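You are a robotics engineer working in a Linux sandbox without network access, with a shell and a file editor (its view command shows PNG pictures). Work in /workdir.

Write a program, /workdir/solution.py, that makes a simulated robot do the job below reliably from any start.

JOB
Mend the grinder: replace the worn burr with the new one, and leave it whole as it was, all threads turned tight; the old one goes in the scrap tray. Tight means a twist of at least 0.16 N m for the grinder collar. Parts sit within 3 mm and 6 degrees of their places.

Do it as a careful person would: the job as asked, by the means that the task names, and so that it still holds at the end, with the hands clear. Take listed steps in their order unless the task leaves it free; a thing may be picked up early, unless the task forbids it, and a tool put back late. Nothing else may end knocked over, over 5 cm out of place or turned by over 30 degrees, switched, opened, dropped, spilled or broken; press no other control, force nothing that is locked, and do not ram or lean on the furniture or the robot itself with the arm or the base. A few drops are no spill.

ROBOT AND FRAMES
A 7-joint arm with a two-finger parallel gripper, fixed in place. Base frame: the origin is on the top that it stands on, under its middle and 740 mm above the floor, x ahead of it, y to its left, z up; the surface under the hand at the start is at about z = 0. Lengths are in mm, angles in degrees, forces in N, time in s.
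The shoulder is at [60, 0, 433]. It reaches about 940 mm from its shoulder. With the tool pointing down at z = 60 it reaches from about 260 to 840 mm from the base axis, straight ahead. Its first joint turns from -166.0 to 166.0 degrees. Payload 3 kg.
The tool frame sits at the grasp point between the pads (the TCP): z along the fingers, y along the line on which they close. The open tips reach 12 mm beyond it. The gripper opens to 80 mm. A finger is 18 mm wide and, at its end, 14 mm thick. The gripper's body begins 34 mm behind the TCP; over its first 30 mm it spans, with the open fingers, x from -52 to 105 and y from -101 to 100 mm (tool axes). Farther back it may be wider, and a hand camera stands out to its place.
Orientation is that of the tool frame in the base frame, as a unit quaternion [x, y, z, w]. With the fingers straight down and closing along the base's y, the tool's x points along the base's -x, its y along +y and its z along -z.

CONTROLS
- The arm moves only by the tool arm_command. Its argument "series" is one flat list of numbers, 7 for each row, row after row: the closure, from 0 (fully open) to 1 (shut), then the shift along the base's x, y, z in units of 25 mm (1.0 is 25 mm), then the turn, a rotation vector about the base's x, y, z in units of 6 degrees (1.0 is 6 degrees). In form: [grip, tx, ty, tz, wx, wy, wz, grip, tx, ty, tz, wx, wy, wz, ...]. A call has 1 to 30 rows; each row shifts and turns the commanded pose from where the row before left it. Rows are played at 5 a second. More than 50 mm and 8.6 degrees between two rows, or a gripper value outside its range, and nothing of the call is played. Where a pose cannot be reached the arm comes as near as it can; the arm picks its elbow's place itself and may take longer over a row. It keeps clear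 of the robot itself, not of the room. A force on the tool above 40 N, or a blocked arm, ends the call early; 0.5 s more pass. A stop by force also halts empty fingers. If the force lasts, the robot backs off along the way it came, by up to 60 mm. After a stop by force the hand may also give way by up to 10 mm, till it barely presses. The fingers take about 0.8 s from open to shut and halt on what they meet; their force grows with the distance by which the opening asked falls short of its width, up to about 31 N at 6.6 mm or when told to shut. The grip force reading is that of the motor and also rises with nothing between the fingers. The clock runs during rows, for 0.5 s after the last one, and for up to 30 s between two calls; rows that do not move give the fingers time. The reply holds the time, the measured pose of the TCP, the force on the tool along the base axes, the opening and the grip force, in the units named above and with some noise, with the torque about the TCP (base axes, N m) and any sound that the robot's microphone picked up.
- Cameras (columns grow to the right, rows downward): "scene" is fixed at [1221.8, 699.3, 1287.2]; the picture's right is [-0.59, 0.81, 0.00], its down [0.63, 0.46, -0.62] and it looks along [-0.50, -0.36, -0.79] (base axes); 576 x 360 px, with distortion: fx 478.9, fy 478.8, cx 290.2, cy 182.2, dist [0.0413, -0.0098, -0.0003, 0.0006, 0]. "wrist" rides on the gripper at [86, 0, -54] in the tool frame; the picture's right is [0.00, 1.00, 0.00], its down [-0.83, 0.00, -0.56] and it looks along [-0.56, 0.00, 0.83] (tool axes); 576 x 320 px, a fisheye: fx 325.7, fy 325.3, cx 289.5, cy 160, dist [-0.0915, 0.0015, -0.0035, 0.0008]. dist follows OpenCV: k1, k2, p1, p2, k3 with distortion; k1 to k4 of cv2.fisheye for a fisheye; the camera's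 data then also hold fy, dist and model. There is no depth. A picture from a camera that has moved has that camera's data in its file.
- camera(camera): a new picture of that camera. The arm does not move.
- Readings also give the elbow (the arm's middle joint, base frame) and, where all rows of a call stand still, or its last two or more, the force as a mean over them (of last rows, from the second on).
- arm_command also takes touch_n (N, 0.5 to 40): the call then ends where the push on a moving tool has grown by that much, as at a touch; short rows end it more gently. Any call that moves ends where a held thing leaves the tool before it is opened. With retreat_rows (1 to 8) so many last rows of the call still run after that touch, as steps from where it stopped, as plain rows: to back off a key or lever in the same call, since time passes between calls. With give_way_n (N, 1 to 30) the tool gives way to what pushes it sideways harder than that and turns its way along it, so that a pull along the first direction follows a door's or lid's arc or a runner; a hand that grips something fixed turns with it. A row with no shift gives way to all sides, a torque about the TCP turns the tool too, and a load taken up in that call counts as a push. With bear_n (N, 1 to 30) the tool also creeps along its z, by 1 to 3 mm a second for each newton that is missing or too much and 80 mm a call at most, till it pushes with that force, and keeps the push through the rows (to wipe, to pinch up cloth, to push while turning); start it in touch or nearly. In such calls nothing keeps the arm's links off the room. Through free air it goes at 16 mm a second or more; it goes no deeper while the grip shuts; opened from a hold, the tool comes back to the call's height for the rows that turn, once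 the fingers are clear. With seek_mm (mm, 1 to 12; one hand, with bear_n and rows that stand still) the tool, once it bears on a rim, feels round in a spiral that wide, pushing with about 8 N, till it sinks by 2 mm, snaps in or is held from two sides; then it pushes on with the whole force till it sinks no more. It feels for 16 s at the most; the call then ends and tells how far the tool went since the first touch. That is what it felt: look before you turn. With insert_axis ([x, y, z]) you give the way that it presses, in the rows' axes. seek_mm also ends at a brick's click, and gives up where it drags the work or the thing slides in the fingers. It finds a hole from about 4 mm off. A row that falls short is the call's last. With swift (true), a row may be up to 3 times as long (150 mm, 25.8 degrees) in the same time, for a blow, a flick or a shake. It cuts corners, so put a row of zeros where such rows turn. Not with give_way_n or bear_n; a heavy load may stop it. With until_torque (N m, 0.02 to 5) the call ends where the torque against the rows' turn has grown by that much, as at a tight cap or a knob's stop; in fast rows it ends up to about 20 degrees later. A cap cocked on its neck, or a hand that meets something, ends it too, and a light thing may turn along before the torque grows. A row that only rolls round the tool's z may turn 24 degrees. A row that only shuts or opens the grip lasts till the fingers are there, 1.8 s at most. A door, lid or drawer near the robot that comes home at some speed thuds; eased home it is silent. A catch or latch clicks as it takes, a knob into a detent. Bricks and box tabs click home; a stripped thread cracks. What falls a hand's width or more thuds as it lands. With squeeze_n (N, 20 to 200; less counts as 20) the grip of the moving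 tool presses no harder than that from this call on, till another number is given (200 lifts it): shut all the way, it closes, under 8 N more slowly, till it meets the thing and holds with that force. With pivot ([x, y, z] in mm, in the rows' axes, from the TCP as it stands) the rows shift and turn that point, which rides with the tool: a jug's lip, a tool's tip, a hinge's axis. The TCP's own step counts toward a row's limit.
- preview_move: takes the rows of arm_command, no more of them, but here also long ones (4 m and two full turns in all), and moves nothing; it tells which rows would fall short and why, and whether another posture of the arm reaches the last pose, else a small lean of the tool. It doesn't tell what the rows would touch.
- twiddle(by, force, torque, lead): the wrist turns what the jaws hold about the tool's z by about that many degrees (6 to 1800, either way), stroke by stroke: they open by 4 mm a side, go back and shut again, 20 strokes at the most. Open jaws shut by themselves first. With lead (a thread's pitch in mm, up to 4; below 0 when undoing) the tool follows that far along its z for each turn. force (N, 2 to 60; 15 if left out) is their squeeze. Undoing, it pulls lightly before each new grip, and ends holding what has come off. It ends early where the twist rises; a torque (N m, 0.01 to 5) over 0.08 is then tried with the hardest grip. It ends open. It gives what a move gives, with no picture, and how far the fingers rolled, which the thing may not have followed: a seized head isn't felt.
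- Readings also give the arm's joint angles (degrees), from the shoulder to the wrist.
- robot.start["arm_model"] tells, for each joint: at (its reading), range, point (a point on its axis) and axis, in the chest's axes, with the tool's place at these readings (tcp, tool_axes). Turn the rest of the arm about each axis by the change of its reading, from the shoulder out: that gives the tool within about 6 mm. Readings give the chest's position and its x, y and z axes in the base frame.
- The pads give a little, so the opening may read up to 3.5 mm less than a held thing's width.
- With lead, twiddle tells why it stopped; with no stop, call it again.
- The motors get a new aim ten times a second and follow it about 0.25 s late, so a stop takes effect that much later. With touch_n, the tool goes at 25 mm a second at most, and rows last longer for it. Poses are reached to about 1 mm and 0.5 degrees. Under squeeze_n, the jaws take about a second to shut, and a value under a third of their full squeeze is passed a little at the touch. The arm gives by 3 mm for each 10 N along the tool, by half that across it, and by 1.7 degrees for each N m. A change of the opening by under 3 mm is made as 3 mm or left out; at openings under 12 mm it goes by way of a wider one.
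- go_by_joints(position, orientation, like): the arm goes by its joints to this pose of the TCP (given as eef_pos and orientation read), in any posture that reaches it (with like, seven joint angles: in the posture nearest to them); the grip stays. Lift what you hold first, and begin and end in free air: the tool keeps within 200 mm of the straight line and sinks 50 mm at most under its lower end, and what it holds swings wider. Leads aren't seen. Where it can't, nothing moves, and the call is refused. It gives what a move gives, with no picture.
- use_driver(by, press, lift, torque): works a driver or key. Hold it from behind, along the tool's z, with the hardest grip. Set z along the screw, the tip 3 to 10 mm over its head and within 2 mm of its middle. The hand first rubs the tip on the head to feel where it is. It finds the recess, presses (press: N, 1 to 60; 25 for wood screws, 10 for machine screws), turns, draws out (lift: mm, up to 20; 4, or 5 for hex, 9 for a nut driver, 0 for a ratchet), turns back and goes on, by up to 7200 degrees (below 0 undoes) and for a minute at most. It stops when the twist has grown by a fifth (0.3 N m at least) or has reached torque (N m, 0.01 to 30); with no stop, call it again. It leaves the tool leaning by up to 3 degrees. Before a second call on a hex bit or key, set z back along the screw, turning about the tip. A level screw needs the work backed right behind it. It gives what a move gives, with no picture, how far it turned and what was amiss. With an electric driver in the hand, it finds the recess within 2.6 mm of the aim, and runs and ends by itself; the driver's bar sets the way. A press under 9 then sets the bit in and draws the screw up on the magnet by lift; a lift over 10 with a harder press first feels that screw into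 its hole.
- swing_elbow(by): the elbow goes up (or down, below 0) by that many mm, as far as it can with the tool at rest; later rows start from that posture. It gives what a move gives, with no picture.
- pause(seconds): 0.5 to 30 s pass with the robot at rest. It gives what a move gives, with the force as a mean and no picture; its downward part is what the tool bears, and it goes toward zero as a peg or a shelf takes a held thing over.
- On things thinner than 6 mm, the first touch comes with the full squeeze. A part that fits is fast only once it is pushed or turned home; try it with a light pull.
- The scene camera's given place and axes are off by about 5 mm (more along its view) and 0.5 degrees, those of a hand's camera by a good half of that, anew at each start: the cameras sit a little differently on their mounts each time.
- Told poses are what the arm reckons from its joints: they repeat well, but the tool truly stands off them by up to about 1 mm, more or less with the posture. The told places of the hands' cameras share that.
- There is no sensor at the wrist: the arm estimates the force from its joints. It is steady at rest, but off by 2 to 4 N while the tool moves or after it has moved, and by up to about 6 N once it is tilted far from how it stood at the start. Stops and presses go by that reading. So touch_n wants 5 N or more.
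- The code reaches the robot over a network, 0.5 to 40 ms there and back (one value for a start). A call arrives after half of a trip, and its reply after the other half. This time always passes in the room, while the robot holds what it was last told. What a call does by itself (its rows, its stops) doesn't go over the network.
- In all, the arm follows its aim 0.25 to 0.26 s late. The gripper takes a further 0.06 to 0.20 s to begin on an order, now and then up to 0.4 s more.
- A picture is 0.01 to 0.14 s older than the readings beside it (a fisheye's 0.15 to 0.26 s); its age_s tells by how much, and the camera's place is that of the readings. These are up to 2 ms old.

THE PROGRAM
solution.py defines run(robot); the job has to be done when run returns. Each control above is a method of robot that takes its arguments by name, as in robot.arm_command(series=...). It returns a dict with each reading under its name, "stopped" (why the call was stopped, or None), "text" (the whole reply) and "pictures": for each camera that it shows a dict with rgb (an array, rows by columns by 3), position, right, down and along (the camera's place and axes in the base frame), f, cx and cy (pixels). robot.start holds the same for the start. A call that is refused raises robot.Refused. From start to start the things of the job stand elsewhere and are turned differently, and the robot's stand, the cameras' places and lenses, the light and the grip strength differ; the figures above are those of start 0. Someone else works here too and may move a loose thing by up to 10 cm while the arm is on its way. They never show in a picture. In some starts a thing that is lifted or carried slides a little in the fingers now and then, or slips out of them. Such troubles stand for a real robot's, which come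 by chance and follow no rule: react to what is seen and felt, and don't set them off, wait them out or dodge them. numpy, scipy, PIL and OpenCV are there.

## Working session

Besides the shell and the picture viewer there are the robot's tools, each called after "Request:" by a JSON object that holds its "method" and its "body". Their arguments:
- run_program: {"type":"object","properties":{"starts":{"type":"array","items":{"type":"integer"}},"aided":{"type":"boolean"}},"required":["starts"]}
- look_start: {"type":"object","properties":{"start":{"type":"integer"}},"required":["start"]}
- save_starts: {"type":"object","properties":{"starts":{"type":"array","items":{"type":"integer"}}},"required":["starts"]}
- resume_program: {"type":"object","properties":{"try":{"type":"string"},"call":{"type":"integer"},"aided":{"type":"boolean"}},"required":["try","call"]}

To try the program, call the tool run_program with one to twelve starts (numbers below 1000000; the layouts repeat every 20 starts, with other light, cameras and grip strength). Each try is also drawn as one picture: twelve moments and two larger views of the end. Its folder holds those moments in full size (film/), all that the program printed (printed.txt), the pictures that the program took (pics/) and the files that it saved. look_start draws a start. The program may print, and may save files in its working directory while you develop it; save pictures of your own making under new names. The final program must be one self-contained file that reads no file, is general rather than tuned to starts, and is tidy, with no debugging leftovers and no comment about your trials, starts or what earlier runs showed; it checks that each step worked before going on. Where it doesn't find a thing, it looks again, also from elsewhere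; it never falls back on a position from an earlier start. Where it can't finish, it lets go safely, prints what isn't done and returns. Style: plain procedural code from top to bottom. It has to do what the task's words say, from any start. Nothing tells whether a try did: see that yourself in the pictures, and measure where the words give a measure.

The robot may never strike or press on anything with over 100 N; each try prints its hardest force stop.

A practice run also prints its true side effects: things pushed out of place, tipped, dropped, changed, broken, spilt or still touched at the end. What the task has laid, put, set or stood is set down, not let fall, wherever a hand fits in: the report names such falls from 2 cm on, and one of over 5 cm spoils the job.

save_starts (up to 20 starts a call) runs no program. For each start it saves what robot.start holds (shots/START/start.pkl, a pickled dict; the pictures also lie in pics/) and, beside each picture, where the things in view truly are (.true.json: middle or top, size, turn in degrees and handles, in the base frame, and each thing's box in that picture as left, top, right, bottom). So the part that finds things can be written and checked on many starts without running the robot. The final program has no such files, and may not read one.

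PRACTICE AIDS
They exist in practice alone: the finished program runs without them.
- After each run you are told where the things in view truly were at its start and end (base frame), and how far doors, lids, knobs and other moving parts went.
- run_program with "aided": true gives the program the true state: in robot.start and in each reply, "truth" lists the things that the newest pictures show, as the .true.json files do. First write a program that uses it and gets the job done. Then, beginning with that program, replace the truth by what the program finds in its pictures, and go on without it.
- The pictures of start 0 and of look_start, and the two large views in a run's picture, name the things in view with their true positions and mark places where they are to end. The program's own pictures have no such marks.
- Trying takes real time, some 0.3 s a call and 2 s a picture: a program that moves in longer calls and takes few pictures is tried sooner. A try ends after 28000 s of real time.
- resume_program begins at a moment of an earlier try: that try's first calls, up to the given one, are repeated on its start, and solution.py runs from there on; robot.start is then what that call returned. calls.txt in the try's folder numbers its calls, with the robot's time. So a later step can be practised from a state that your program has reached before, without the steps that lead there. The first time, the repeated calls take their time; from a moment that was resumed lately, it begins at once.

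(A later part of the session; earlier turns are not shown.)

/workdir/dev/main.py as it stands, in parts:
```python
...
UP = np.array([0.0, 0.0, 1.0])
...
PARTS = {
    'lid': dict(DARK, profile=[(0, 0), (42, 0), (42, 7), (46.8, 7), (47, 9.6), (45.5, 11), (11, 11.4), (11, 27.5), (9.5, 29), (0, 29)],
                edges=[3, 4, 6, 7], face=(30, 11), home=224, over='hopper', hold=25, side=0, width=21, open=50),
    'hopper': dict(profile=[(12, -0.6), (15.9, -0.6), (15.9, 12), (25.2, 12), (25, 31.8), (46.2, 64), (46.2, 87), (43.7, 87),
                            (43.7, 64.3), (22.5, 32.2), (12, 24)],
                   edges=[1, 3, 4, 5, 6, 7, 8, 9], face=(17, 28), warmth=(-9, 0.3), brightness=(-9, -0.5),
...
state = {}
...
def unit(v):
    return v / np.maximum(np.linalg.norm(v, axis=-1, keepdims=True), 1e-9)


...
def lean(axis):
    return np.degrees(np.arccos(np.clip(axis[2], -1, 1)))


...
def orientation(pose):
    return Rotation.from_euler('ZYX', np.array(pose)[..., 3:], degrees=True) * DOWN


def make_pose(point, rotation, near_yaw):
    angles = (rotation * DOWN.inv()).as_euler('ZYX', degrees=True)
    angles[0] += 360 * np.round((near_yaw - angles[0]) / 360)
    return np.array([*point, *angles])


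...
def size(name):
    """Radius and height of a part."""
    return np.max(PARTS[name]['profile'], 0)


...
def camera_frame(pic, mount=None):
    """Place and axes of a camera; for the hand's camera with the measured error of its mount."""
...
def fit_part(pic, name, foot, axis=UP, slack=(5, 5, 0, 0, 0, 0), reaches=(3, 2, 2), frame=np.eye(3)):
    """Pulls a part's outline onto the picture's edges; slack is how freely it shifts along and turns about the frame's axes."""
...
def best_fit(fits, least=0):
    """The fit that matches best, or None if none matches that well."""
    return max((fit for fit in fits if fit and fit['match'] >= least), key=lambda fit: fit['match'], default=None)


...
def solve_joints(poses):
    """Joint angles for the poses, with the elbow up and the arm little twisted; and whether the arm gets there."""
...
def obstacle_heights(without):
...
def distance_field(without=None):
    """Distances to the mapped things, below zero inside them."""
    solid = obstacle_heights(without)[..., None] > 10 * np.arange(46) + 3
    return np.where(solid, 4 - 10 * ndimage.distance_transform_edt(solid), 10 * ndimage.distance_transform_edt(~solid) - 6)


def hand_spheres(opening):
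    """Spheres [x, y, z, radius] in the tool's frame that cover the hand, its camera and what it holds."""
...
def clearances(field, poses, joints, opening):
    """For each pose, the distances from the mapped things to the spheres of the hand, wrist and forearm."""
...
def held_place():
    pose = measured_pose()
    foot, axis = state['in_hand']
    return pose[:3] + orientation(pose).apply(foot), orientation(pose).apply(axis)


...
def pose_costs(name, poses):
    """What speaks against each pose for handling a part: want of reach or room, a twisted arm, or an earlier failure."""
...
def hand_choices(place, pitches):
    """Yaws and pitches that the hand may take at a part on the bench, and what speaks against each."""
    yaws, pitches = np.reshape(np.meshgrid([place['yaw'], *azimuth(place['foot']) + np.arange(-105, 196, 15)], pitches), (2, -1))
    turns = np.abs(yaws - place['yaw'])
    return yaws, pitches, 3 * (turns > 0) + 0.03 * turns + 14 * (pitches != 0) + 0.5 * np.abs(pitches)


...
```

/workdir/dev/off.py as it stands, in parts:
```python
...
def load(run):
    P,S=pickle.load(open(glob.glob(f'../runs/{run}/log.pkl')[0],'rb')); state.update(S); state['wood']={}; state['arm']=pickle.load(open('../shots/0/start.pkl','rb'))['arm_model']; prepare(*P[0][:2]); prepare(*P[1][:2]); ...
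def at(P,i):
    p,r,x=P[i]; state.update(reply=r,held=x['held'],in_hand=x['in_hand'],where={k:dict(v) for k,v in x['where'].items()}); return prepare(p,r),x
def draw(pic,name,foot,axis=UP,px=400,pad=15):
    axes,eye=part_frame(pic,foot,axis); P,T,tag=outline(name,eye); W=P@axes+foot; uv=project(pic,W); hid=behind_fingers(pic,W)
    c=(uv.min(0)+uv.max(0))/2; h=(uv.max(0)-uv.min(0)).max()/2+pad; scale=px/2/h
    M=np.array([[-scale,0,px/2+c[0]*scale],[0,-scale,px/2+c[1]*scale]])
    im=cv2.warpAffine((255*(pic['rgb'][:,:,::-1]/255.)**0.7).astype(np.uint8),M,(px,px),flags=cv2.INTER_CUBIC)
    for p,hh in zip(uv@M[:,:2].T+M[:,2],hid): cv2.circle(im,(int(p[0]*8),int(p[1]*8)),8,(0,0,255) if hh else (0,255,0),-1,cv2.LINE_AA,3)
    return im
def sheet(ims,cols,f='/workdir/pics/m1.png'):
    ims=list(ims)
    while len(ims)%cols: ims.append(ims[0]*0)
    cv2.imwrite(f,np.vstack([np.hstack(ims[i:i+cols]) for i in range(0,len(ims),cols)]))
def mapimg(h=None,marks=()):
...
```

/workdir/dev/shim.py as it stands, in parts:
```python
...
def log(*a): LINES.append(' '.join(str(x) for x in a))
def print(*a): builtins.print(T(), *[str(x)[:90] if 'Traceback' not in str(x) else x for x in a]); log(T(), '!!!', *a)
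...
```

Request:
{"method": "run_program", "body": {"starts": [60,66,68,72,74,76,78,79,75,69,70,64]}}

```text
start 60: the program ran to its end; ended at 627 s after 338 calls; force stops 0; side effects: none; picture: runs/031_start60/film.png
truly, at the start (base frame, mm): new burr middle [598.0, 260.0, 12.0], turned 89.0 degrees; bean hopper middle [470.0, 160.0, 187.0], turned -180.0 degrees; hopper lid middle [470.0, 160.0, 239.0], turned -180.0 degrees; grinder collar middle [470.0, 160.0, 133.0], turned -180.0 degrees; scrap tray top [240.0, 220.0, 4.0], turned -180.0 degrees
truly, at the end (base frame, mm): bean hopper middle [470.0, 160.0, 187.0], turned -177.0 degrees; hopper lid middle [471.0, 160.0, 239.0], turned -180.0 degrees; grinder collar middle [470.0, 160.0, 133.0], turned 141.0 degrees; worn burr middle [239.0, 224.0, 16.0], turned -45.0 degrees; scrap tray top [240.0, 220.0, 4.0], turned -180.0 degrees; grinder body middle [470.0, 188.0, 64.0], turned 180.0 degrees
[337 624s] The grinder is mended.
[338 627s] real 573 s, cpu 30

start 66: the program ran to its end; ended at 620 s after 328 calls; force stops 0; side effects: none; picture: runs/031_start66/film.png
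truly, at the start (base frame, mm): new burr middle [287.0, 216.0, 12.0], turned -83.0 degrees; bean hopper middle [311.0, 368.0, 187.0], turned 45.0 degrees; hopper lid middle [311.0, 368.0, 239.0], turned 45.0 degrees; grinder collar middle [311.0, 368.0, 133.0], turned 45.0 degrees; scrap tray top [516.0, 488.0, 4.0], turned 45.0 degrees; grinder body middle [330.0, 348.0, 64.0], turned 45.0 degrees
truly, at the end (base frame, mm): bean hopper middle [311.0, 367.0, 187.0], turned 44.0 degrees; hopper lid middle [311.0, 368.0, 239.0], turned 45.0 degrees; grinder collar middle [311.0, 368.0, 133.0], turned 4.0 degrees; worn burr middle [517.0, 490.0, 16.0], turned 52.0 degrees; scrap tray top [516.0, 488.0, 4.0], turned 45.0 degrees; grinder body middle [330.0, 348.0, 64.0], turned 45.0 degrees
[327 617s] The grinder is mended.
[328 620s] real 583 s, cpu 31

start 68: the program ran to its end; ended at 596 s after 317 calls; force stops 0; side effects: none; picture: runs/031_start68/film.png
truly, at the start (base frame, mm): new burr middle [347.0, 76.0, 12.0], turned -59.0 degrees; bean hopper middle [480.0, 90.0, 187.0], turned 0.0 degrees; hopper lid middle [480.0, 90.0, 239.0], turned 0.0 degrees; grinder collar middle [480.0, 90.0, 133.0], turned 0.0 degrees; scrap tray top [710.0, 30.0, 4.0], turned 0.0 degrees
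truly, at the end (base frame, mm): bean hopper middle [480.0, 91.0, 187.0], turned 1.0 degrees; hopper lid middle [481.0, 91.0, 239.0], turned 0.0 degrees; grinder collar middle [480.0, 90.0, 133.0], turned -38.0 degrees; worn burr middle [713.0, 30.0, 16.0], turned 6.0 degrees; scrap tray top [710.0, 30.0, 4.0], turned 0.0 degrees; grinder body middle [480.0, 62.0, 64.0], turned 0.0 degrees
[316 593s] The grinder is mended.
[317 596s] real 545 s, cpu 30

start 72: the program ran to its end; ended at 604 s after 325 calls; force stops 0; side effects: none; picture: runs/031_start72/film.png
truly, at the start (base frame, mm): new burr middle [349.0, 44.0, 12.0], turned -84.0 degrees; bean hopper middle [480.0, 90.0, 187.0], turned 0.0 degrees; hopper lid middle [480.0, 90.0, 239.0], turned 0.0 degrees; grinder collar middle [480.0, 90.0, 133.0], turned 0.0 degrees; scrap tray top [710.0, 30.0, 4.0], turned 0.0 degrees; grinder body middle [480.0, 62.0, 64.0], turned 0.0 degrees
truly, at the end (base frame, mm): bean hopper middle [479.0, 89.0, 187.0], turned 1.0 degrees; hopper lid middle [480.0, 90.0, 239.0], turned 0.0 degrees; grinder collar middle [480.0, 90.0, 133.0], turned -40.0 degrees; worn burr middle [712.0, 31.0, 16.0], turned 6.0 degrees; scrap tray top [710.0, 30.0, 4.0], turned 0.0 degrees; grinder body middle [480.0, 62.0, 64.0], turned 0.0 degrees
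[324 601s] The grinder is mended.
[325 604s] real 561 s, cpu 29

start 74: the program ran to its end; ended at 669 s after 359 calls; force stops 0; side effects: none; picture: runs/031_start74/film.png
truly, at the start (base frame, mm): new burr middle [536.0, 279.0, 12.0], turned -58.0 degrees; bean hopper middle [420.0, 210.0, 187.0], turned -180.0 degrees; hopper lid middle [420.0, 210.0, 239.0], turned -180.0 degrees; grinder collar middle [420.0, 210.0, 133.0], turned -180.0 degrees; scrap tray top [190.0, 270.0, 4.0], turned -180.0 degrees; leaflet middle [729.0, -69.0, 133.0], turned 167.0 degrees
truly, at the end (base frame, mm): bean hopper middle [420.0, 210.0, 187.0], turned -180.0 degrees; hopper lid middle [421.0, 211.0, 239.0], turned -179.0 degrees; grinder collar middle [420.0, 210.0, 133.0], turned 139.0 degrees; worn burr middle [189.0, 280.0, 16.0], turned -10.0 degrees; scrap tray top [190.0, 270.0, 4.0], turned -180.0 degrees; grinder body middle [420.0, 238.0, 64.0], turned 180.0 degrees
[358 666s] The grinder is mended.
[359 669s] real 603 s, cpu 34

start 76: the program ran to its end; ended at 650 s after 344 calls; force stops 0; side effects: none; picture: runs/031_start76/film.png
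truly, at the start (base frame, mm): new burr middle [282.0, 252.0, 12.0], turned 25.0 degrees; bean hopper middle [276.0, 403.0, 187.0], turned 45.0 degrees; hopper lid middle [276.0, 403.0, 239.0], turned 45.0 degrees; grinder collar middle [276.0, 403.0, 133.0], turned 45.0 degrees; scrap tray top [481.0, 523.0, 4.0], turned 45.0 degrees
truly, at the end (base frame, mm): bean hopper middle [275.0, 402.0, 187.0], turned -41.0 degrees; hopper lid middle [275.0, 403.0, 239.0], turned 45.0 degrees; grinder collar middle [275.0, 402.0, 133.0], turned 4.0 degrees; worn burr middle [481.0, 527.0, 16.0], turned 50.0 degrees; scrap tray top [481.0, 523.0, 4.0], turned 45.0 degrees; grinder body middle [294.0, 382.0, 64.0], turned 44.0 degrees
[284 534s] the fingers did not close on the hopper; trying again
[343 647s] The grinder is mended.
[344 650s] real 593 s, cpu 34

start 78: the program ran to its end; ended at 618 s after 333 calls; force stops 0; side effects: none; picture: runs/031_start78/film.png
truly, at the start (base frame, mm): new burr middle [287.0, 137.0, 12.0], turned -27.0 degrees; bean hopper middle [480.0, 90.0, 187.0], turned 0.0 degrees; hopper lid middle [480.0, 90.0, 239.0], turned 0.0 degrees; grinder collar middle [480.0, 90.0, 133.0], turned 0.0 degrees; scrap tray top [710.0, 30.0, 4.0], turned 0.0 degrees; grinder body middle [480.0, 62.0, 64.0], turned 0.0 degrees
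truly, at the end (base frame, mm): bean hopper middle [480.0, 90.0, 187.0], turned 1.0 degrees; hopper lid middle [481.0, 90.0, 239.0], turned 0.0 degrees; grinder collar middle [480.0, 90.0, 133.0], turned -39.0 degrees; worn burr middle [713.0, 31.0, 16.0], turned 6.0 degrees; scrap tray top [710.0, 30.0, 4.0], turned 0.0 degrees; grinder body middle [480.0, 62.0, 64.0], turned 0.0 degrees
[332 615s] The grinder is mended.
[333 618s] real 562 s, cpu 30

start 79: the program ran to its end; ended at 646 s after 343 calls; force stops 0; side effects: none; picture: runs/031_start79/film.png
truly, at the start (base frame, mm): new burr middle [290.0, 205.0, 12.0], turned 84.0 degrees; bean hopper middle [276.0, 403.0, 187.0], turned 45.0 degrees; hopper lid middle [276.0, 403.0, 239.0], turned 45.0 degrees; grinder collar middle [276.0, 403.0, 133.0], turned 45.0 degrees; scrap tray top [481.0, 523.0, 4.0], turned 45.0 degrees; leaflet middle [-168.0, 387.0, 133.0], turned 37.0 degrees; grinder body middle [295.0, 384.0, 64.0], turned 45.0 degrees
truly, at the end (base frame, mm): bean hopper middle [275.0, 402.0, 187.0], turned 49.0 degrees; hopper lid middle [276.0, 403.0, 239.0], turned 45.0 degrees; grinder collar middle [275.0, 403.0, 133.0], turned 4.0 degrees; worn burr middle [482.0, 525.0, 16.0], turned 49.0 degrees; scrap tray top [481.0, 524.0, 4.0], turned 45.0 degrees; grinder body middle [294.0, 383.0, 64.0], turned 44.0 degrees
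[191 338s] the new burr slipped out of the fingers; trying again
[342 643s] The grinder is mended.
[343 646s] real 601 s, cpu 32

start 75: the program ran to its end; ended at 644 s after 353 calls; force stops 0; side effects: none; picture: runs/031_start75/film.png
truly, at the start (base frame, mm): new burr middle [160.0, -173.0, 12.0], turned 43.0 degrees; bean hopper middle [403.0, -276.0, 187.0], turned -45.0 degrees; hopper lid middle [403.0, -276.0, 239.0], turned -45.0 degrees; grinder collar middle [403.0, -276.0, 133.0], turned -45.0 degrees; scrap tray top [523.0, -481.0, 4.0], turned -45.0 degrees
truly, at the end (base frame, mm): bean hopper middle [402.0, -275.0, 187.0], turned -43.0 degrees; hopper lid middle [403.0, -276.0, 239.0], turned -45.0 degrees; grinder collar middle [403.0, -276.0, 133.0], turned -85.0 degrees; worn burr middle [525.0, -481.0, 16.0], turned -36.0 degrees; scrap tray top [523.0, -481.0, 4.0], turned -45.0 degrees; grinder body middle [383.0, -295.0, 64.0], turned -45.0 degrees
[352 641s] The grinder is mended.
[353 644s] real 593 s, cpu 33

start 69: the program ran to its end; ended at 641 s after 353 calls; force stops 0; side effects: none; picture: runs/031_start69/film.png
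truly, at the start (base frame, mm): new burr middle [724.0, -279.0, 12.0], turned 70.0 degrees; bean hopper middle [445.0, -219.0, 187.0], turned 135.0 degrees; hopper lid middle [445.0, -219.0, 239.0], turned 135.0 degrees; grinder collar middle [445.0, -219.0, 133.0], turned 135.0 degrees; scrap tray top [325.0, -14.0, 4.0], turned 135.0 degrees
truly, at the end (base frame, mm): bean hopper middle [445.0, -219.0, 187.0], turned 138.0 degrees; hopper lid middle [446.0, -219.0, 239.0], turned 135.0 degrees; grinder collar middle [445.0, -219.0, 133.0], turned 93.0 degrees; worn burr middle [322.0, -13.0, 16.0], turned 147.0 degrees; scrap tray top [325.0, -14.0, 4.0], turned 135.0 degrees; grinder body middle [465.0, -200.0, 64.0], turned 135.0 degrees
[202 339s] the fingers did not close on the new burr; trying again
[352 638s] The grinder is mended.
[353 641s] real 586 s, cpu 35

start 70: the program ran to its end; ended at 881 s after 481 calls; force stops 0; side effects: none; picture: runs/031_start70/film.png
truly, at the start (base frame, mm): new burr middle [279.0, -33.0, 12.0], turned -158.0 degrees; bean hopper middle [430.0, 90.0, 187.0], turned 0.0 degrees; hopper lid middle [430.0, 90.0, 239.0], turned 0.0 degrees; grinder collar middle [430.0, 90.0, 133.0], turned 0.0 degrees; scrap tray top [660.0, 30.0, 4.0], turned 0.0 degrees
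truly, at the end (base frame, mm): bean hopper middle [429.0, 89.0, 187.0], turned 2.0 degrees; hopper lid middle [430.0, 89.0, 239.0], turned 1.0 degrees; grinder collar middle [429.0, 89.0, 133.0], turned -45.0 degrees; worn burr middle [662.0, 32.0, 16.0], turned 4.0 degrees; scrap tray top [660.0, 30.0, 4.0], turned 0.0 degrees; grinder body middle [428.0, 62.0, 64.0], turned -2.0 degrees
[269 449s] the new burr did not go down into its place; trying again
[336 573s] the fingers did not close on the new burr; trying again
[480 878s] The grinder is mended.
[481 881s] real 769 s, cpu 42

start 64: the program ran to its end; ended at 600 s after 325 calls; force stops 0; side effects: none; picture: runs/031_start64/film.png
truly, at the start (base frame, mm): new burr middle [206.0, 287.0, 12.0], turned -25.0 degrees; bean hopper middle [276.0, 403.0, 187.0], turned 45.0 degrees; hopper lid middle [276.0, 403.0, 239.0], turned 45.0 degrees; grinder collar middle [276.0, 403.0, 133.0], turned 45.0 degrees; scrap tray top [481.0, 523.0, 4.0], turned 45.0 degrees
truly, at the end (base frame, mm): bean hopper middle [275.0, 403.0, 187.0], turned 51.0 degrees; hopper lid middle [275.0, 404.0, 239.0], turned 45.0 degrees; grinder collar middle [275.0, 403.0, 133.0], turned 5.0 degrees; worn burr middle [481.0, 526.0, 16.0], turned 47.0 degrees; scrap tray top [481.0, 523.0, 4.0], turned 45.0 degrees; grinder body middle [295.0, 383.0, 64.0], turned 45.0 degrees
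[324 596s] The grinder is mended.
[325 600s] real 560 s, cpu 29
```

```bash
cd /workdir/runs; grep -n 'see seat' 031_start70/log.txt | head -1; awk '/see seat/{f=1} f' 031_start70/log.txt | grep -v straighten | cut -c1-190 | head -60; grep -h ' tight ' 031_start*/log.txt
```

```text
36:[184 323s] pic 28 see seat [429.7  89.4 105. ] lean [0. 0.] m 0.87 
[184 323s] pic 28 see seat [429.7  89.4 105. ] lean [0. 0.] m 0.87 
[188 329s] pic 29 see new burr [278.9 -32.7   0. ] lean [0. 0.] m 0.67 
[192 337s] grip new burr [278.9 -32.7  31.1  21.5  24.   -0. ] err [ 0.1 -0.3 -0.6  0.   0.1 -0.1] op 41.3 j [ 12.  36. -13. 162. -11.   6. -10.]
[198 349s] pic 30 held new burr [-12.4   0.   27.8] [23.4  0. ] change [0. 0. 0.] at [439.3 260.   38.6] 
[200 354s]    down False [0.3 0.7 0. ] F [-0.1, -0.1, -2.2] [439.8 260.   16.5  34.4  24.1   0. ] [ 33.  44.   1. 120.  -2.  40.   1.]
[205 359s] pic 31 see new burr [441.7 260.6   0. ] lean [0. 0.] m 0.66 
[209 366s] grip new burr [441.7 260.6  31.1  34.4  24.    0. ] err [ 0.  -0.2  0.4 -0.4 -0.3 -0.3] op 41.3 j [ 33.  44.   1. 120.  -2.  40.   2.]
[214 371s] pic 32 held new burr [-12.8   0.   28.8] [23.1  0. ] change [0. 0. 0.] at [439.9 279.6  37.9] 
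[216 376s]    down False [-0.1  0.3 -0.3] F [-1.0, -0.3, 1.1] [439.7 280.   17.5   6.4  23.7   0. ] [ 30.  45.   4. 119.  12.  38.  16.]
[221 382s] pic 33 see new burr [440.6 280.1   0. ] lean [0. 0.] m 0.55 
[225 388s] grip new burr [440.6 280.1  31.1   6.4  24.   -0. ] err [-0.8  0.2 -0.6  0.1 -0.2 -0.3] op 41.3 j [ 30.  45.   4. 119.  12.  38.  16.]
[230 396s] pic 34 held new burr [-13.1   0.   27.6] [23.1  0. ] change [0. 0. 0.] at [430.2  89.6 142.6] 
[232 401s]    down False [ 0.3  1.2 12.4] F [-0.8, 0.0, -2.9] [429.2  88.7 127.3  58.7  23.8   0. ] [ 22.  17.  -4. 146. -23.  38. -20.]
[236 404s] pic 35 held new burr [-13.1   0.   27.6] [23.1  0. ] change [0. 0. 0.] at [429.2  88.9 142.7] 
[238 409s]    down False [ 0.4  0.9 11.5] F [0.4, -0.3, -1.3] [429.2  88.7 127.3  58.7  23.8   0. ] [ 22.  17.  -4. 145. -22.  38. -21.]
[242 412s] pic 36 held new burr [-13.1   0.   27.6] [23.1  0. ] change [0. 0. 0.] at [430.7  89.4 142.7] 
[244 416s]    down False [-0.2  0.6 11.9] F [-1.1, 0.3, -1.3] [430.5  88.7 127.3  58.7  23.8   0. ] [ 22.  17.  -4. 145. -24.  38. -20.]
[248 420s] pic 37 held new burr [-13.1   0.   27.6] [23.1  0. ] change [0. 0. 0.] at [429.7  89.2 142.9] 
[250 424s]    down False [ 0.4  0.3 11.2] F [1.3, 1.6, -1.5] [429.6  89.9 127.3  58.7  23.8   0. ] [ 22.  17.  -4. 145. -23.  38. -20.]
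[254 428s] pic 38 held new burr [-13.1   0.   27.6] [23.1  0. ] change [0. 0. 0.] at [430.3  89.4 143.4] 
[256 432s]    down False [ 1.   0.6 11.9] F [0.6, 1.3, -1.1] [428.2  89.4 127.3  58.7  23.8   0. ] [ 21.  17.  -4. 146. -23.  38. -20.]
[260 435s] pic 39 held new burr [-13.1   0.   27.6] [23.1  0. ] change [0. 0. 0.] at [429.8  89.3 143.3] 
[262 440s]    down False [ 0.9  0.9 12.3] F [-0.9, 1.1, -0.9] [428.2  87.9 127.3  58.7  23.8   0. ] [ 21.  17.  -3. 146. -24.  38. -20.]
[266 443s] pic 40 held new burr [-13.1   0.   27.6] [23.1  0. ] change [0. 0. 0.] at [430.   88.7 142.9] 
[268 447s]    down False [-0.3  0.9 12.7] F [0.1, 0.9, -1.9] [429.6  87.4 127.3  58.7  23.8   0. ] [ 21.  17.  -3. 146. -24.  39. -19.]
[269 449s] !!! the new burr did not go down into its place; trying again
[274 457s] pic 41 held new burr [-13.1   0.   27.6] [23.1  0. ] change [0. 0. 0.] at [439.8 340.4  38.4] 
[276 462s]    down False [-0.4 -0.3  1.5] F [-0.7, -1.0, -2.5] [439.2 339.5  16.5  41.8  23.8   0. ] [ 41.  48.   1. 110.  -1.  46.   1.]
[281 471s] pic 42 see seat [429.6  89.3 105. ] lean [0. 0.] m 0.87 
[284 477s] pic 43 see new burr None 
[288 486s] pic 44 see new burr [437.9 338.6   0. ] lean [0. 0.] m 0.80 
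[293 499s] grip new burr [437.9 338.6  31.1  41.8  24.   -0. ] err [-1.2 -0.3  0.8  0.1 -0.1 -0. ] op 41.3 j [ 43.  48.  -1. 110.   1.  46.  -1.]
[298 504s] pic 45 held new burr [-13.9   0.   28.7] [23.2  0. ] change [0. 0. 0.] at [440.5 339.9  37.2] 
[300 509s]    down False [-1.   0.4 -0.3] F [-1.4, -1.8, 0.2] [439.  339.3  17.9  41.8  23.9   0. ] [ 43.  48.  -1. 110.   1.  46.  -0.]
[305 514s] pic 46 see new burr None 
[309 523s] pic 47 see new burr [438.6 340.6   0. ] lean [0. 0.] m 0.84 
[314 536s] grip new burr [438.6 340.6  31.1  41.8  24.   -0. ] err [-1.  -0.8  1.   0.1  0.  -0.1] op 41.3 j [ 42.  48.  -0. 110.   1.  46.  -0.]
[319 541s] pic 48 held new burr [-14.2   0.   28.8] [23.3  0. ] change [0. 0. 0.] at [439.8 340.5  37.8] 
[321 546s]    down False [ 0.2  0.  -0.1] F [-1.1, -0.3, -0.1] [438.9 339.2  18.1  41.8  24.    0. ] [ 42.  48.  -0. 109.   0.  46.  -0.]
[326 551s] pic 49 see new burr None 
[330 559s] pic 50 see new burr [440.1 340.    0. ] lean [0. 0.] m 0.83 
[336 573s] !!! the fingers did not close on the new burr; trying again
[340 580s] pic 51 see seat [429.7  89.5 105. ] lean [0. 0.] m 0.88 
[345 590s] pic 52 see new burr [492.6 360.4   0. ] lean [0. 0.] m 0.60 
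[351 604s] pic 53 see new burr [492.8 361.2   0. ] lean [0. 0.] m 0.76 
[355 613s] grip new burr [492.8 361.2  28.5  84.8   0.    0. ] err [ 0.9 -0.4  0.6 -0.   0.1  0.6] op 40.3 j [ 39.  48.   0. 115.   0.  17. -45.]
[361 624s] pic 54 held new burr [-0.4 -0.  28.1] [0.4 0.2] change [-0. -0. -1.] at [429.9  89.8 144. ] 
[363 629s]    down False [0.1 0.3 0.5] F [-0.2, -0.9, -0.6] [429.6  89.2 124.9  58.7   0.4   0.2] [ 14.  16.  -1. 157.  -1.   7. -44.]
[368 634s] pic 55 see new burr [429.5  89.4 105. ] lean [0. 0.] m 0.93 
[371 636s] pic 56 see new burr [429.5  89.2 105. ] lean [0. 0.] m 0.91 
[374 642s] pic 57 see ring [620.  159.4   0. ] lean [0. 0.] m 0.93 
[378 649s] grip ring [620.  159.4  15.   46.    0.    0. ] err [-0.3 -0.6  0.3  0.1 -0.3  0.1] op 44.8 j [ 16.  52.  -0. 111.   2.  17. -32.]
[383 657s] pic 58 held ring [-1.   0.3 15.3] [-0.3  0. ] change [-0.5  0.3 -0. ] at [428.8  89.9 161.3] 
[385 663s]    down False [-0.3  0.4  0. ] F [-1.0, -0.1, -0.8] [429.2  88.1 131.1  58.7  -0.3   0. ] [ 11.  15.   2. 158.  -3.   8. -43.]
[390 668s] pic 59 see ring [429.1  89.1 124. ] lean [0. 0.] m 0.90 
[393 670s] pic 60 see ring [429.3  89.3 124. ] lean [0. 0.] m 0.86 
[397 678s] pic 61 see collar [540.6 419.7   0. ] lean [0. 0.] m 0.81 
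[401 685s] grip collar [540.6 419.7  39.   71.2   0.    0. ] err [ 0.3  0.8 -0.2  0.1 -0.1  0.2] op 57.1 j [ 40.  54.   1.  99.  -2.  27. -29.]
[406 695s] pic 62 held collar [ 0.9  0.  38.8] [-0.1 -0. ] change [-0.1  0.   0. ] at [430.   89.7 152.8] 
[408 701s]    down False [0.5 0.1 1.4] F [-1.1, 0.5, -1.0] [429.8  90.  145.6  58.7  -0.1  -0. ] [ 16.  12.  -2. 158.   2.  10. -46.]
[285 544s] tight True [0.31, 0.13, 0.38] -1.3808064513757898
[271 512s] tight True [0.12, 0.08, 0.5] -0.8236694140068295
[272 532s] tight True [-0.1, 0.12, 0.51] -0.30488463506968344
[265 514s] tight True [-0.02, -0.05, 0.62] -0.8555239289882053
[300 559s] tight True [-0.33, -0.17, 0.44] -1.3631490206968504
[428 799s] tight True [-0.05, -0.08, 0.41] -0.2691913786265019
[269 518s] tight True [-0.02, -0.1, 0.45] 0.1376964047829219
[304 585s] tight True [0.05, -0.04, 0.46] -0.8013589133328765
[301 565s] tight True [0.19, 0.13, 0.62] -0.8581502647244523
[265 511s] tight True [-0.16, 0.09, 0.52] -1.3863345233382205
[279 534s] tight True [0.24, 0.22, 0.5] -0.09860380311362604
[289 561s] tight True [0.34, 0.21, 0.83] -0.8058060660372206
```

```bash
cd /workdir/dev && cat > t40.py <<'EOF'
from off import *
P=load('031_start70')
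pic,x=at(P,31)
state['failed']=[]
pl=state['where']['new burr']; print(pl, {k:v['foot'] for k,v in state['where'].items()})
name='new burr'; part=PARTS[name]
yaws,pitches,costs=hand_choices(pl,(0,12,24))
poses=[]
for yaw,pitch in zip(yaws,pitches):
    turn=orientation([0,0,0,yaw,pitch,0]); poses.append(make_pose(pl['foot']+UP*(part['hold']+0.11*abs(pitch)),turn,yaw))
poses=np.array(poses); pc=pose_costs(name,poses); j,_=solve_joints(poses)
room=clearances(distance_field(name),poses,j,part['open'])
nh=len(hand_spheres(60))
for i in np.argsort(pc+costs)[:8].tolist()+list(range(0,22,2)): print(poses[i,3:5], '%.1f %.1f'%(pc[i],costs[i]), 'hand %.0f arm %.0f'%(room[i,:nh].min(),room[i,nh:].min()), j[i].round())
marks=[(v['foot'],size(k)[0],(255,255,255)) for k,v in state['where'].items()]
m=mapimg(obstacle_heights(name),marks)
w=P[1][0]['rgb'][:,:,::-1]; sc=[p[0] for p in P if p[0]['model']!='fisheye'][0]['rgb'][:,:,::-1]
im=np.zeros((max(m.shape[0],360),m.shape[1]+576,3),np.uint8); im[:m.shape[0],:m.shape[1]]=m; im[:360,m.shape[1]:]=sc
cv2.imwrite('/workdir/pics/m1.png',im)
EOF
python3 t40.py
```

```text
{'foot': array([439.8, 260. ,   0. ]), 'axis': array([0., 0., 1.]), 'yaw': np.float64(34.393934122393084), 'fell': False, 'match': np.float64(0.6713685171071501)} {'lid': array([580.4, 280.1,   0. ]), 'hopper': array([760., 200.,   0.]), 'collar': array([540.8, 419.6,   0. ]), 'ring': array([619.7, 159.6,   0. ]), 'worn burr': array([662.5,  32.5,   4. ]), 'new burr': array([439.8, 260. ,   0. ]), 'seat': array([429.7,  89.4, 105. ])}
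[34.4 24. ] 9.0 26.0 hand 20 arm 18 [ 34.  44.   0. 120.   0.  40.   0.]
[34.4 24. ] 9.0 26.0 hand 20 arm 18 [ 34.  44.   0. 120.   0.  40.   0.]
[19.4 24. ] 16.3 29.4 hand 10 arm 29 [ 28.  44.   4. 120.   3.  39.  10.]
[ 4.4 24. ] 25.6 29.9 hand 6 arm 34 [ 22.  44.   9. 122.   6.  36.  19.]
[49.4 24. ] 33.4 29.4 hand 16 arm 3 [ 41.  44.  -4. 120.  -3.  39. -10.]
[-10.6  24. ] 34.9 30.4 hand 1 arm 34 [ 15.  44.  14. 124.   9.  32.  29.]
[ 4.4 12. ] 65.2 23.9 hand 6 arm -14 [ 26.  42.   7. 130.   3.  20.  24.]
[19.4 12. ] 66.5 23.4 hand 5 arm -17 [ 30.  42.   3. 129.   2.  21.  12.]
[34.4  0. ] 159.1 0.0 hand 3 arm -59 [ 34.  42.   0. 136.   0.   3.   0.]
[-55.6   0. ] 159.0 5.7 hand 6 arm -59 [ 34.  42.  -0. 136.  -0.   3.  90.]
[-25.6   0. ] 159.4 4.8 hand -7 arm -59 [ 34.  42.  -0. 136.  -0.   3.  60.]
[4.4 0. ] 159.3 3.9 hand 3 arm -59 [ 34.  42.  -0. 136.  -0.   3.  30.]
[34.4  0. ] 159.1 0.0 hand 3 arm -59 [ 34.  42.   0. 136.   0.   3.   0.]
[64.4  0. ] 159.4 3.9 hand -3 arm -59 [ 34.  42.   0. 136.   0.   3. -30.]
[94.4  0. ] 159.7 4.8 hand -1 arm -59 [ 34.  42.   0. 136.   0.   3. -60.]
[124.4   0. ] 159.6 5.7 hand -0 arm -59 [ 34.  41.   0. 136.   0.   3. -90.]
[154.4   0. ] 159.3 6.6 hand 1 arm -59 [  34.   41.    0.  136.    0.    3. -120.]
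[184.4   0. ] 159.3 7.5 hand 4 arm -59 [  34.   41.    0.  136.    0.    3. -150.]
[214.4   0. ] 159.4 8.4 hand -5 arm -59 [  34.   41.    0.  136.    0.    3. -180.]
```

View /workdir/pics/m1.png

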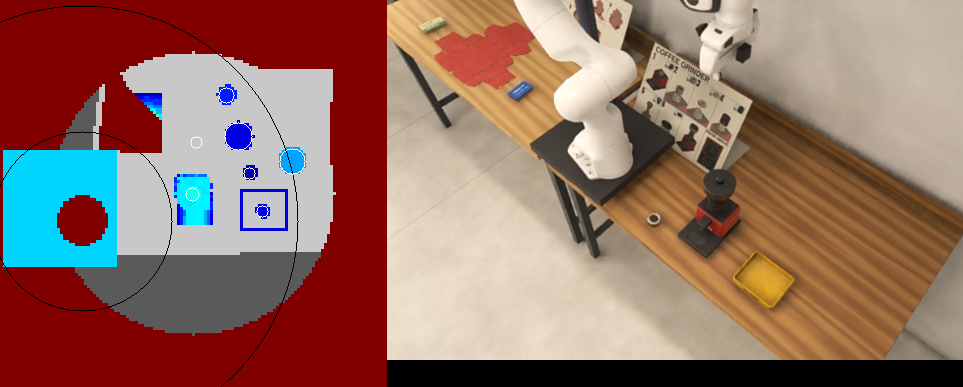

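```bash
cd /workdir/dev && cat > t41.py <<'EOF'
from off import *
P=load('031_start70')
ims=[]
for i,foot in ((29,[278.9,-32.7,0]),(31,[441.7,260.6,0]),(33,[440.6,280.1,0]),(46,[438.6,340.6,0])):
    pic,x=at(P,i); ims.append(draw(pic,'new burr',np.array(foot,float),px=300))
for i in (30,32,34,40):
    pic,x=at(P,i); f,a=held_place(); ims.append(draw(pic,'new burr',f,a,px=300))
    fit=fit_part(pic,'new burr',f,a,(1.5,0.7,0,0,0,0),(5,3,2),pic['tool']); print(i,(fit['foot']-f)@pic['tool'],fit['match'])
sheet(ims,4)
EOF
python3 t41.py
```

```text
30 [-1.7  0.   0. ] 0.810533901337558
32 [ 0.2 -0.  -0. ] 0.7653800192956445
34 [ 1.6  0.1 -0. ] 0.8039668919463975
40 [-1.8 -0.3  0. ] 0.4017466234135041
```

View /workdir/pics/m1.png

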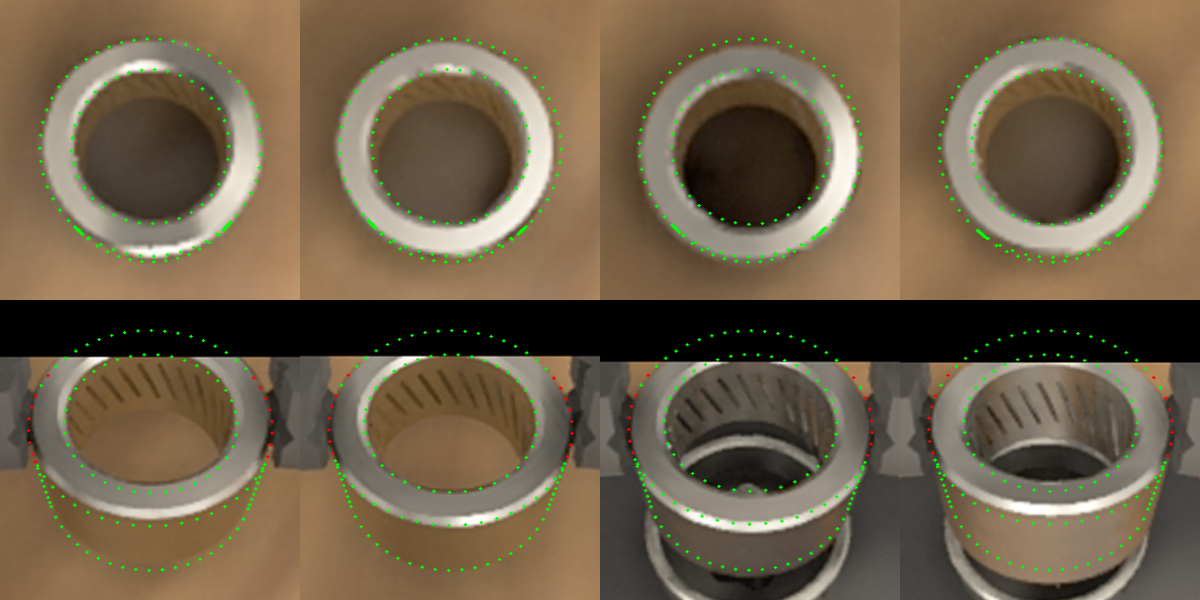

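```bash
cd /workdir/dev && cat > t42.py <<'EOF'
from off import *
import os
NAMES = {'lid': 'hopper lid', 'hopper': 'bean hopper', 'collar': 'grinder collar', 'ring': 'pressure ring', 'worn burr': 'worn burr', 'new burr': 'new burr'}
for f in sorted(glob.glob('../runs/0[23]*/log.pkl')):
    run=f.split('/')[2]
    if run<'022': continue
    try: P=load(run)
    except Exception as e: continue
    last=None
    for i,(p,r,x) in enumerate(P):
        if not x['held'] or x['in_hand'] is None or lean(-x['in_hand'][1])<8 or lean(-x['in_hand'][1])>50: continue
        if last is not None and np.allclose(last,x['in_hand']): continue
        last=x['in_hand'].copy()
        pic,x=at(P,i); name=x['held']; foot,axis=held_place()
        c=abs(unit(camera_frame(pic)[0]-pic['tcp'])@axis)
        fit=fit_part(pic,name,foot,axis,(1.5,0.7,0,0,0,0),(5,3,2),pic['tool'])
        starts = [(pic['tool'] @ [xx, 0, z], Rotation.from_rotvec(pic['tool'][:, 1] * turn, degrees=True))
              for xx, z in ((0, 0), (0, 5), (0, 10), (0, 15), (-5, 4), (5, 4)) for turn in (0, -9, 9, -18, 18)]
        slid = best_fit([fit_part(pic, name, pic['tcp'] + shift + turn.apply(foot - pic['tcp']), turn.apply(axis),
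                              (3, 0.7, 3, 0.7, 5, 0), (8, 5, 3, 2), pic['tool']) for shift, turn in starts])
        t=x['truth'].get(NAMES[name]); h=size(name)[1]/2
        e=lambda F:((F['foot']+h*F['axis']-t['centre'])@pic['tool']).round(1) if t else ((F['foot']-foot)@pic['tool']).round(1)
        print(run[:3]+run[9:],i,name,'cos %.2f'%c,'T%s'%t['tilt'] if t else '-',e(dict(foot=foot,axis=axis)),'| fit %.2f'%fit['match'],e(fit),'| slid %.2f'%slid['match'],e(slid),'%.0f'%lean(slid['axis']))
EOF
timeout 550 python3 t42.py | cut -c1-170
```

```text
02217 38 ring cos 0.15 T1 [ 0.6 -0.3 -0.6] | fit 0.72 [ 0.9 -0.1 -0.6] | slid 0.73 [-0.4 -0.1  0.4] 1
02218 30 new burr cos 0.37 T0 [-1.4 -0.2  0.4] | fit 0.81 [-1.4 -0.1  0.4] | slid 0.93 [-1.  -0.  -0.2] 1
02219 31 new burr cos 0.33 T0 [-0.4  0.  -0. ] | fit 0.80 [-1.3  0.1 -0. ] | slid 0.90 [-0.6  0.1 -0.8] 0
02219 34 new burr cos 0.33 T0 [-0.6  0.1  0.8] | fit 0.84 [-0.9  0.3  0.8] | slid 0.93 [-0.3  0.3  0.2] 0
02521 33 new burr cos 0.93 T0 [-0.1  0.4 -0.1] | fit 0.49 [-1.   0.4 -0.1] | slid 0.80 [-6.3  0.2  1.6] 10
02521 35 new burr cos 0.33 T0 [-0.9 -0.5  0.1] | fit 0.81 [-0.8 -0.5  0.1] | slid 0.88 [-0.4 -0.5 -0.5] 0
02521 37 new burr cos 0.33 T0 [-0.3  0.6 -0.2] | fit 0.82 [-0.   0.4 -0.2] | slid 0.89 [ 0.3  0.5 -0.7] 1
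02524 43 collar cos 0.92 T0 [-0.3  0.2  0. ] | fit 0.85 [-0.2 -0.1  0. ] | slid 0.86 [-1.1 -0.  -2.2] 5
02524 45 collar cos 0.32 T0 [ 0.9 -0.3 -0.5] | fit 0.85 [ 0.8 -0.2 -0.5] | slid 0.79 [ 0.4 -0.3  0. ] 2
02524 47 collar cos 0.32 T0 [-0.3 -0.3  0.2] | fit 0.69 [-0.3 -0.1  0.2] | slid 0.77 [-0.5 -0.1  0.5] 0
02530 31 new burr cos 0.79 T0 [ 0.1 -0.1  0.1] | fit 0.78 [-0.6  0.2  0.1] | slid 0.79 [-0.8  0.1  0.4] 0
02530 34 new burr cos 0.80 T1 [ 0.4  0.  -0.8] | fit 0.72 [ 0.4  0.2 -0.8] | slid 0.79 [-0.8  0.2  0.5] 1
02530 36 new burr cos 0.79 T0 [ 0.6  0.2 -0.1] | fit 0.84 [-0.1  0.2 -0.1] | slid 0.85 [-0.1  0.2 -0.1] 0
02532 40 collar cos 0.82 T0 [ 0.6  0.3 -0.2] | fit 0.90 [ 0.9  0.7 -0.2] | slid 0.92 [ 1.1  0.7 -0.3] 0
02532 42 collar cos 0.69 T0 [1.  0.5 0. ] | fit 0.88 [0.9 0.4 0. ] | slid 0.90 [ 1.   0.4 -0.1] 0
02535 30 new burr cos 0.93 T0 [0.8 0.7 0.1] | fit 0.66 [0.4 0.4 0.1] | slid 0.79 [-3.4  0.7 -2.6] 20
02613 19 hopper cos 0.15 T1 [ 1.  -0.6  0.3] | fit 0.64 [-0.6  0.2  0.3] | slid 0.77 [-1.3  0.   1.4] 1
0263 18 hopper cos 0.24 T1 [-0.2 -0.3  0.1] | fit 0.70 [-0.6 -0.2  0.1] | slid 0.82 [-0.8  0.1  0.1] 1
0263 19 hopper cos 0.24 T0 [-0.8 -0.1 -0.4] | fit 0.82 [-0.8  0.2 -0.4] | slid 0.83 [-0.7  0.2 -0.5] 0
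0263 20 hopper cos 0.24 T0 [-1.1  0.2  0.1] | fit 0.79 [-1.2 -0.1  0.1] | slid 0.82 [-0.9  0.1 -0.3] 0
0263 21 hopper cos 0.24 T0 [-0.9 -0.2  0.2] | fit 0.82 [-0.7  0.2  0.2] | slid 0.83 [-0.7  0.2  0.2] 0
0263 22 hopper cos 0.24 T0 [-0.   0.  -0.2] | fit 0.86 [-0.2 -0.4 -0.2] | slid 0.87 [-0.1 -0.3 -0.4] 0
0265 20 hopper cos 0.90 T1 [ 0.4 -1.   0.7] | fit 0.81 [-0.5 -0.6  0.7] | slid 0.83 [-0.5 -0.4  0.6] 0
0265 26 hopper cos 0.06 T0 [-0.2 -1.2 -0. ] | fit 0.69 [-0.7 -0.6 -0. ] | slid 0.87 [-0.6 -0.6 -0.2] 1
0265 28 hopper cos 0.17 T0 [ 0.1 -0.5  0.8] | fit 0.71 [-1.2 -0.7  0.8] | slid 0.84 [-1.  -0.5  0.6] 0
0265 30 hopper cos 0.16 T2 [ 1.7 -1.6 -1.3] | fit 0.34 [ 1.7 -2.  -1.3] | slid 0.81 [-0.9 -0.6  0.5] 2
0265 31 hopper cos 0.18 T2 [ 0.5 -0.5 -1.1] | fit 0.41 [ 0.6 -0.2 -1.1] | slid 0.80 [-0.9 -0.4 -0.5] 2
0268 19 hopper cos 0.02 T1 [-1.5  1.6 -0.5] | fit 0.64 [-1.3  0.9 -0.5] | slid 0.83 [-1.5  0.7 -0.4] 1
02810 29 hopper cos 0.16 T0 [0.  0.3 0.8] | fit 0.57 [-1.5 -0.1  0.8] | slid 0.82 [-1.4  0.2  0. ] 0
02812 21 hopper cos 0.70 T0 [-0.3 -0.6 -0. ] | fit 0.77 [-0.9 -0.5 -0. ] | slid 0.86 [-0.5  0.  -0.5] 0
0284 31 hopper cos 0.16 T0 [ 1.  -0.7  0.7] | fit 0.32 [ 0.4 -0.9  0.7] | slid 0.73 [-1.5 -0.6  0.1] 1
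0284 33 hopper cos 0.15 T2 [-0.3 -1.3 -0.2] | fit 0.40 [-0.3 -1.6 -0.2] | slid 0.59 [-3.  -0.8  1.2] 2
0284 35 hopper cos 0.15 T1 [0.7 0.2 0.2] | fit 0.37 [-0.2  0.   0.2] | slid 0.81 [-1.5 -0.  -0.3] 1
0286 20 hopper cos 0.11 T2 [ 1.1 -1.8 -1. ] | fit 0.31 [ 1.2 -1.9 -1. ] | slid 0.59 [-1.4 -0.8  0.4] 1
0286 22 hopper cos 0.32 T1 [1.3 0.  0.3] | fit 0.45 [ 0.1 -0.5  0.3] | slid 0.65 [-1.4  0.2  0.6] 1
0286 24 hopper cos 0.31 T1 [ 0.3 -1.4 -0.3] | fit 0.60 [-1.  -1.1 -0.3] | slid 0.78 [-1.  -0.8 -0.8] 1
0291 6 hopper cos 0.15 T2 [-0.2 -2.5  0.2] | fit 0.30 [-1.1 -1.9  0.2] | slid 0.48 [-2.6 -1.8  1.6] 1
0291 8 hopper cos 0.15 T1 [-0.1 -2.2  0.7] | fit 0.52 [-1.5 -1.8  0.7] | slid 0.79 [-1.9 -1.7  0.8] 1
0291 10 hopper cos 0.15 T2 [-0.5 -1.   0.9] | fit 0.31 [-1.  -1.1  0.9] | slid 0.54 [-2.1 -0.4  1.3] 1
03043 30 new burr cos 0.32 - [0. 0. 0.] | fit 0.82 [0.4 0.4 0. ] | slid 0.83 [0.2 0.3 0.1] 0
03044 37 ring cos 0.93 - [0. 0. 0.] | fit 0.87 [0.2 0.1 0. ] | slid 0.88 [ 0.3  0.1 -0.2] 0
03047 38 collar cos 0.67 - [0. 0. 0.] | fit 0.87 [-0. -0.  0.] | slid 0.90 [0.  0.1 0.1] 0
03047 40 collar cos 0.81 - [0. 0. 0.] | fit 0.83 [-0.5 -0.2  0. ] | slid 0.87 [-0.4 -0.3  0.3] 0
03047 42 collar cos 0.82 - [0. 0. 0.] | fit 0.79 [-0.8  0.4 -0. ] | slid 0.81 [-0.3  0.4 -0.5] 1
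03050 30 new burr cos 0.85 - [0. 0. 0.] | fit 0.80 [-0.4  0.3  0. ] | slid 0.80 [-0.4  0.4 -0.1] 1
03050 33 new burr cos 0.84 - [0. 0. 0.] | fit 0.80 [-1.2  0.1  0. ] | slid 0.82 [-1.   0.1 -0.3] 0
03050 35 new burr cos 0.85 - [0. 0. 0.] | fit 0.78 [-0.5  0.2 -0. ] | slid 0.78 [-0.6  0.2 -0.1] 1
03053 50 lid cos 0.36 - [0. 0. 0.] | fit 0.83 [-0.6  0.3 -0. ] | slid 0.87 [-0.5  0.4  0.3] 0
03055 30 new burr cos 0.92 - [0. 0. 0.] | fit 0.71 [-0.1  0.  -0. ] | slid 0.76 [-11.   -0.   -2.5] 21
03055 32 new burr cos 0.92 - [0. 0. 0.] | fit 0.75 [-1.6 -0.3  0. ] | slid 0.78 [-7.1 -0.3 -1.1] 10
03055 34 new burr cos 0.92 - [0. 0. 0.] | fit 0.70 [ 0.8 -0.  -0. ] | slid 0.81 [-4.8 -0.  -0.8] 11
03170 30 new burr cos 0.81 - [0. 0. 0.] | fit 0.81 [-1.7  0.   0. ] | slid 0.85 [-1.   0.  -0.7] 0
03170 32 new burr cos 0.81 - [0. 0. 0.] | fit 0.77 [ 0.2 -0.  -0. ] | slid 0.77 [-9.4 -0.  -4.9] 23
03170 34 new burr cos 0.81 - [0. 0. 0.] | fit 0.80 [ 1.6  0.1 -0. ] | slid 0.84 [1.2 0.1 0.5] 0
03170 45 new burr cos 0.81 - [0. 0. 0.] | fit 0.80 [-1.5  0.2  0. ] | slid 0.82 [-0.9  0.2 -0.6] 0
03170 48 new burr cos 0.81 - [0. 0. 0.] | fit 0.79 [-1.2 -0.   0. ] | slid 0.80 [-1.1  0.  -0.1] 1
03175 30 new burr cos 0.93 - [0. 0. 0.] | fit 0.82 [-0.3 -0.1  0. ] | slid 0.81 [-5. -0. -1.] 10
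03175 32 new burr cos 0.93 - [0. 0. 0.] | fit 0.80 [-0.6 -0.1 -0. ] | slid 0.82 [-5.5 -0.1 -0.8] 10
03175 34 new burr cos 0.93 - [0. 0. 0.] | fit 0.75 [-0.8 -0.2 -0. ] | slid 0.82 [-5.1 -0.1 -1.4] 10
```

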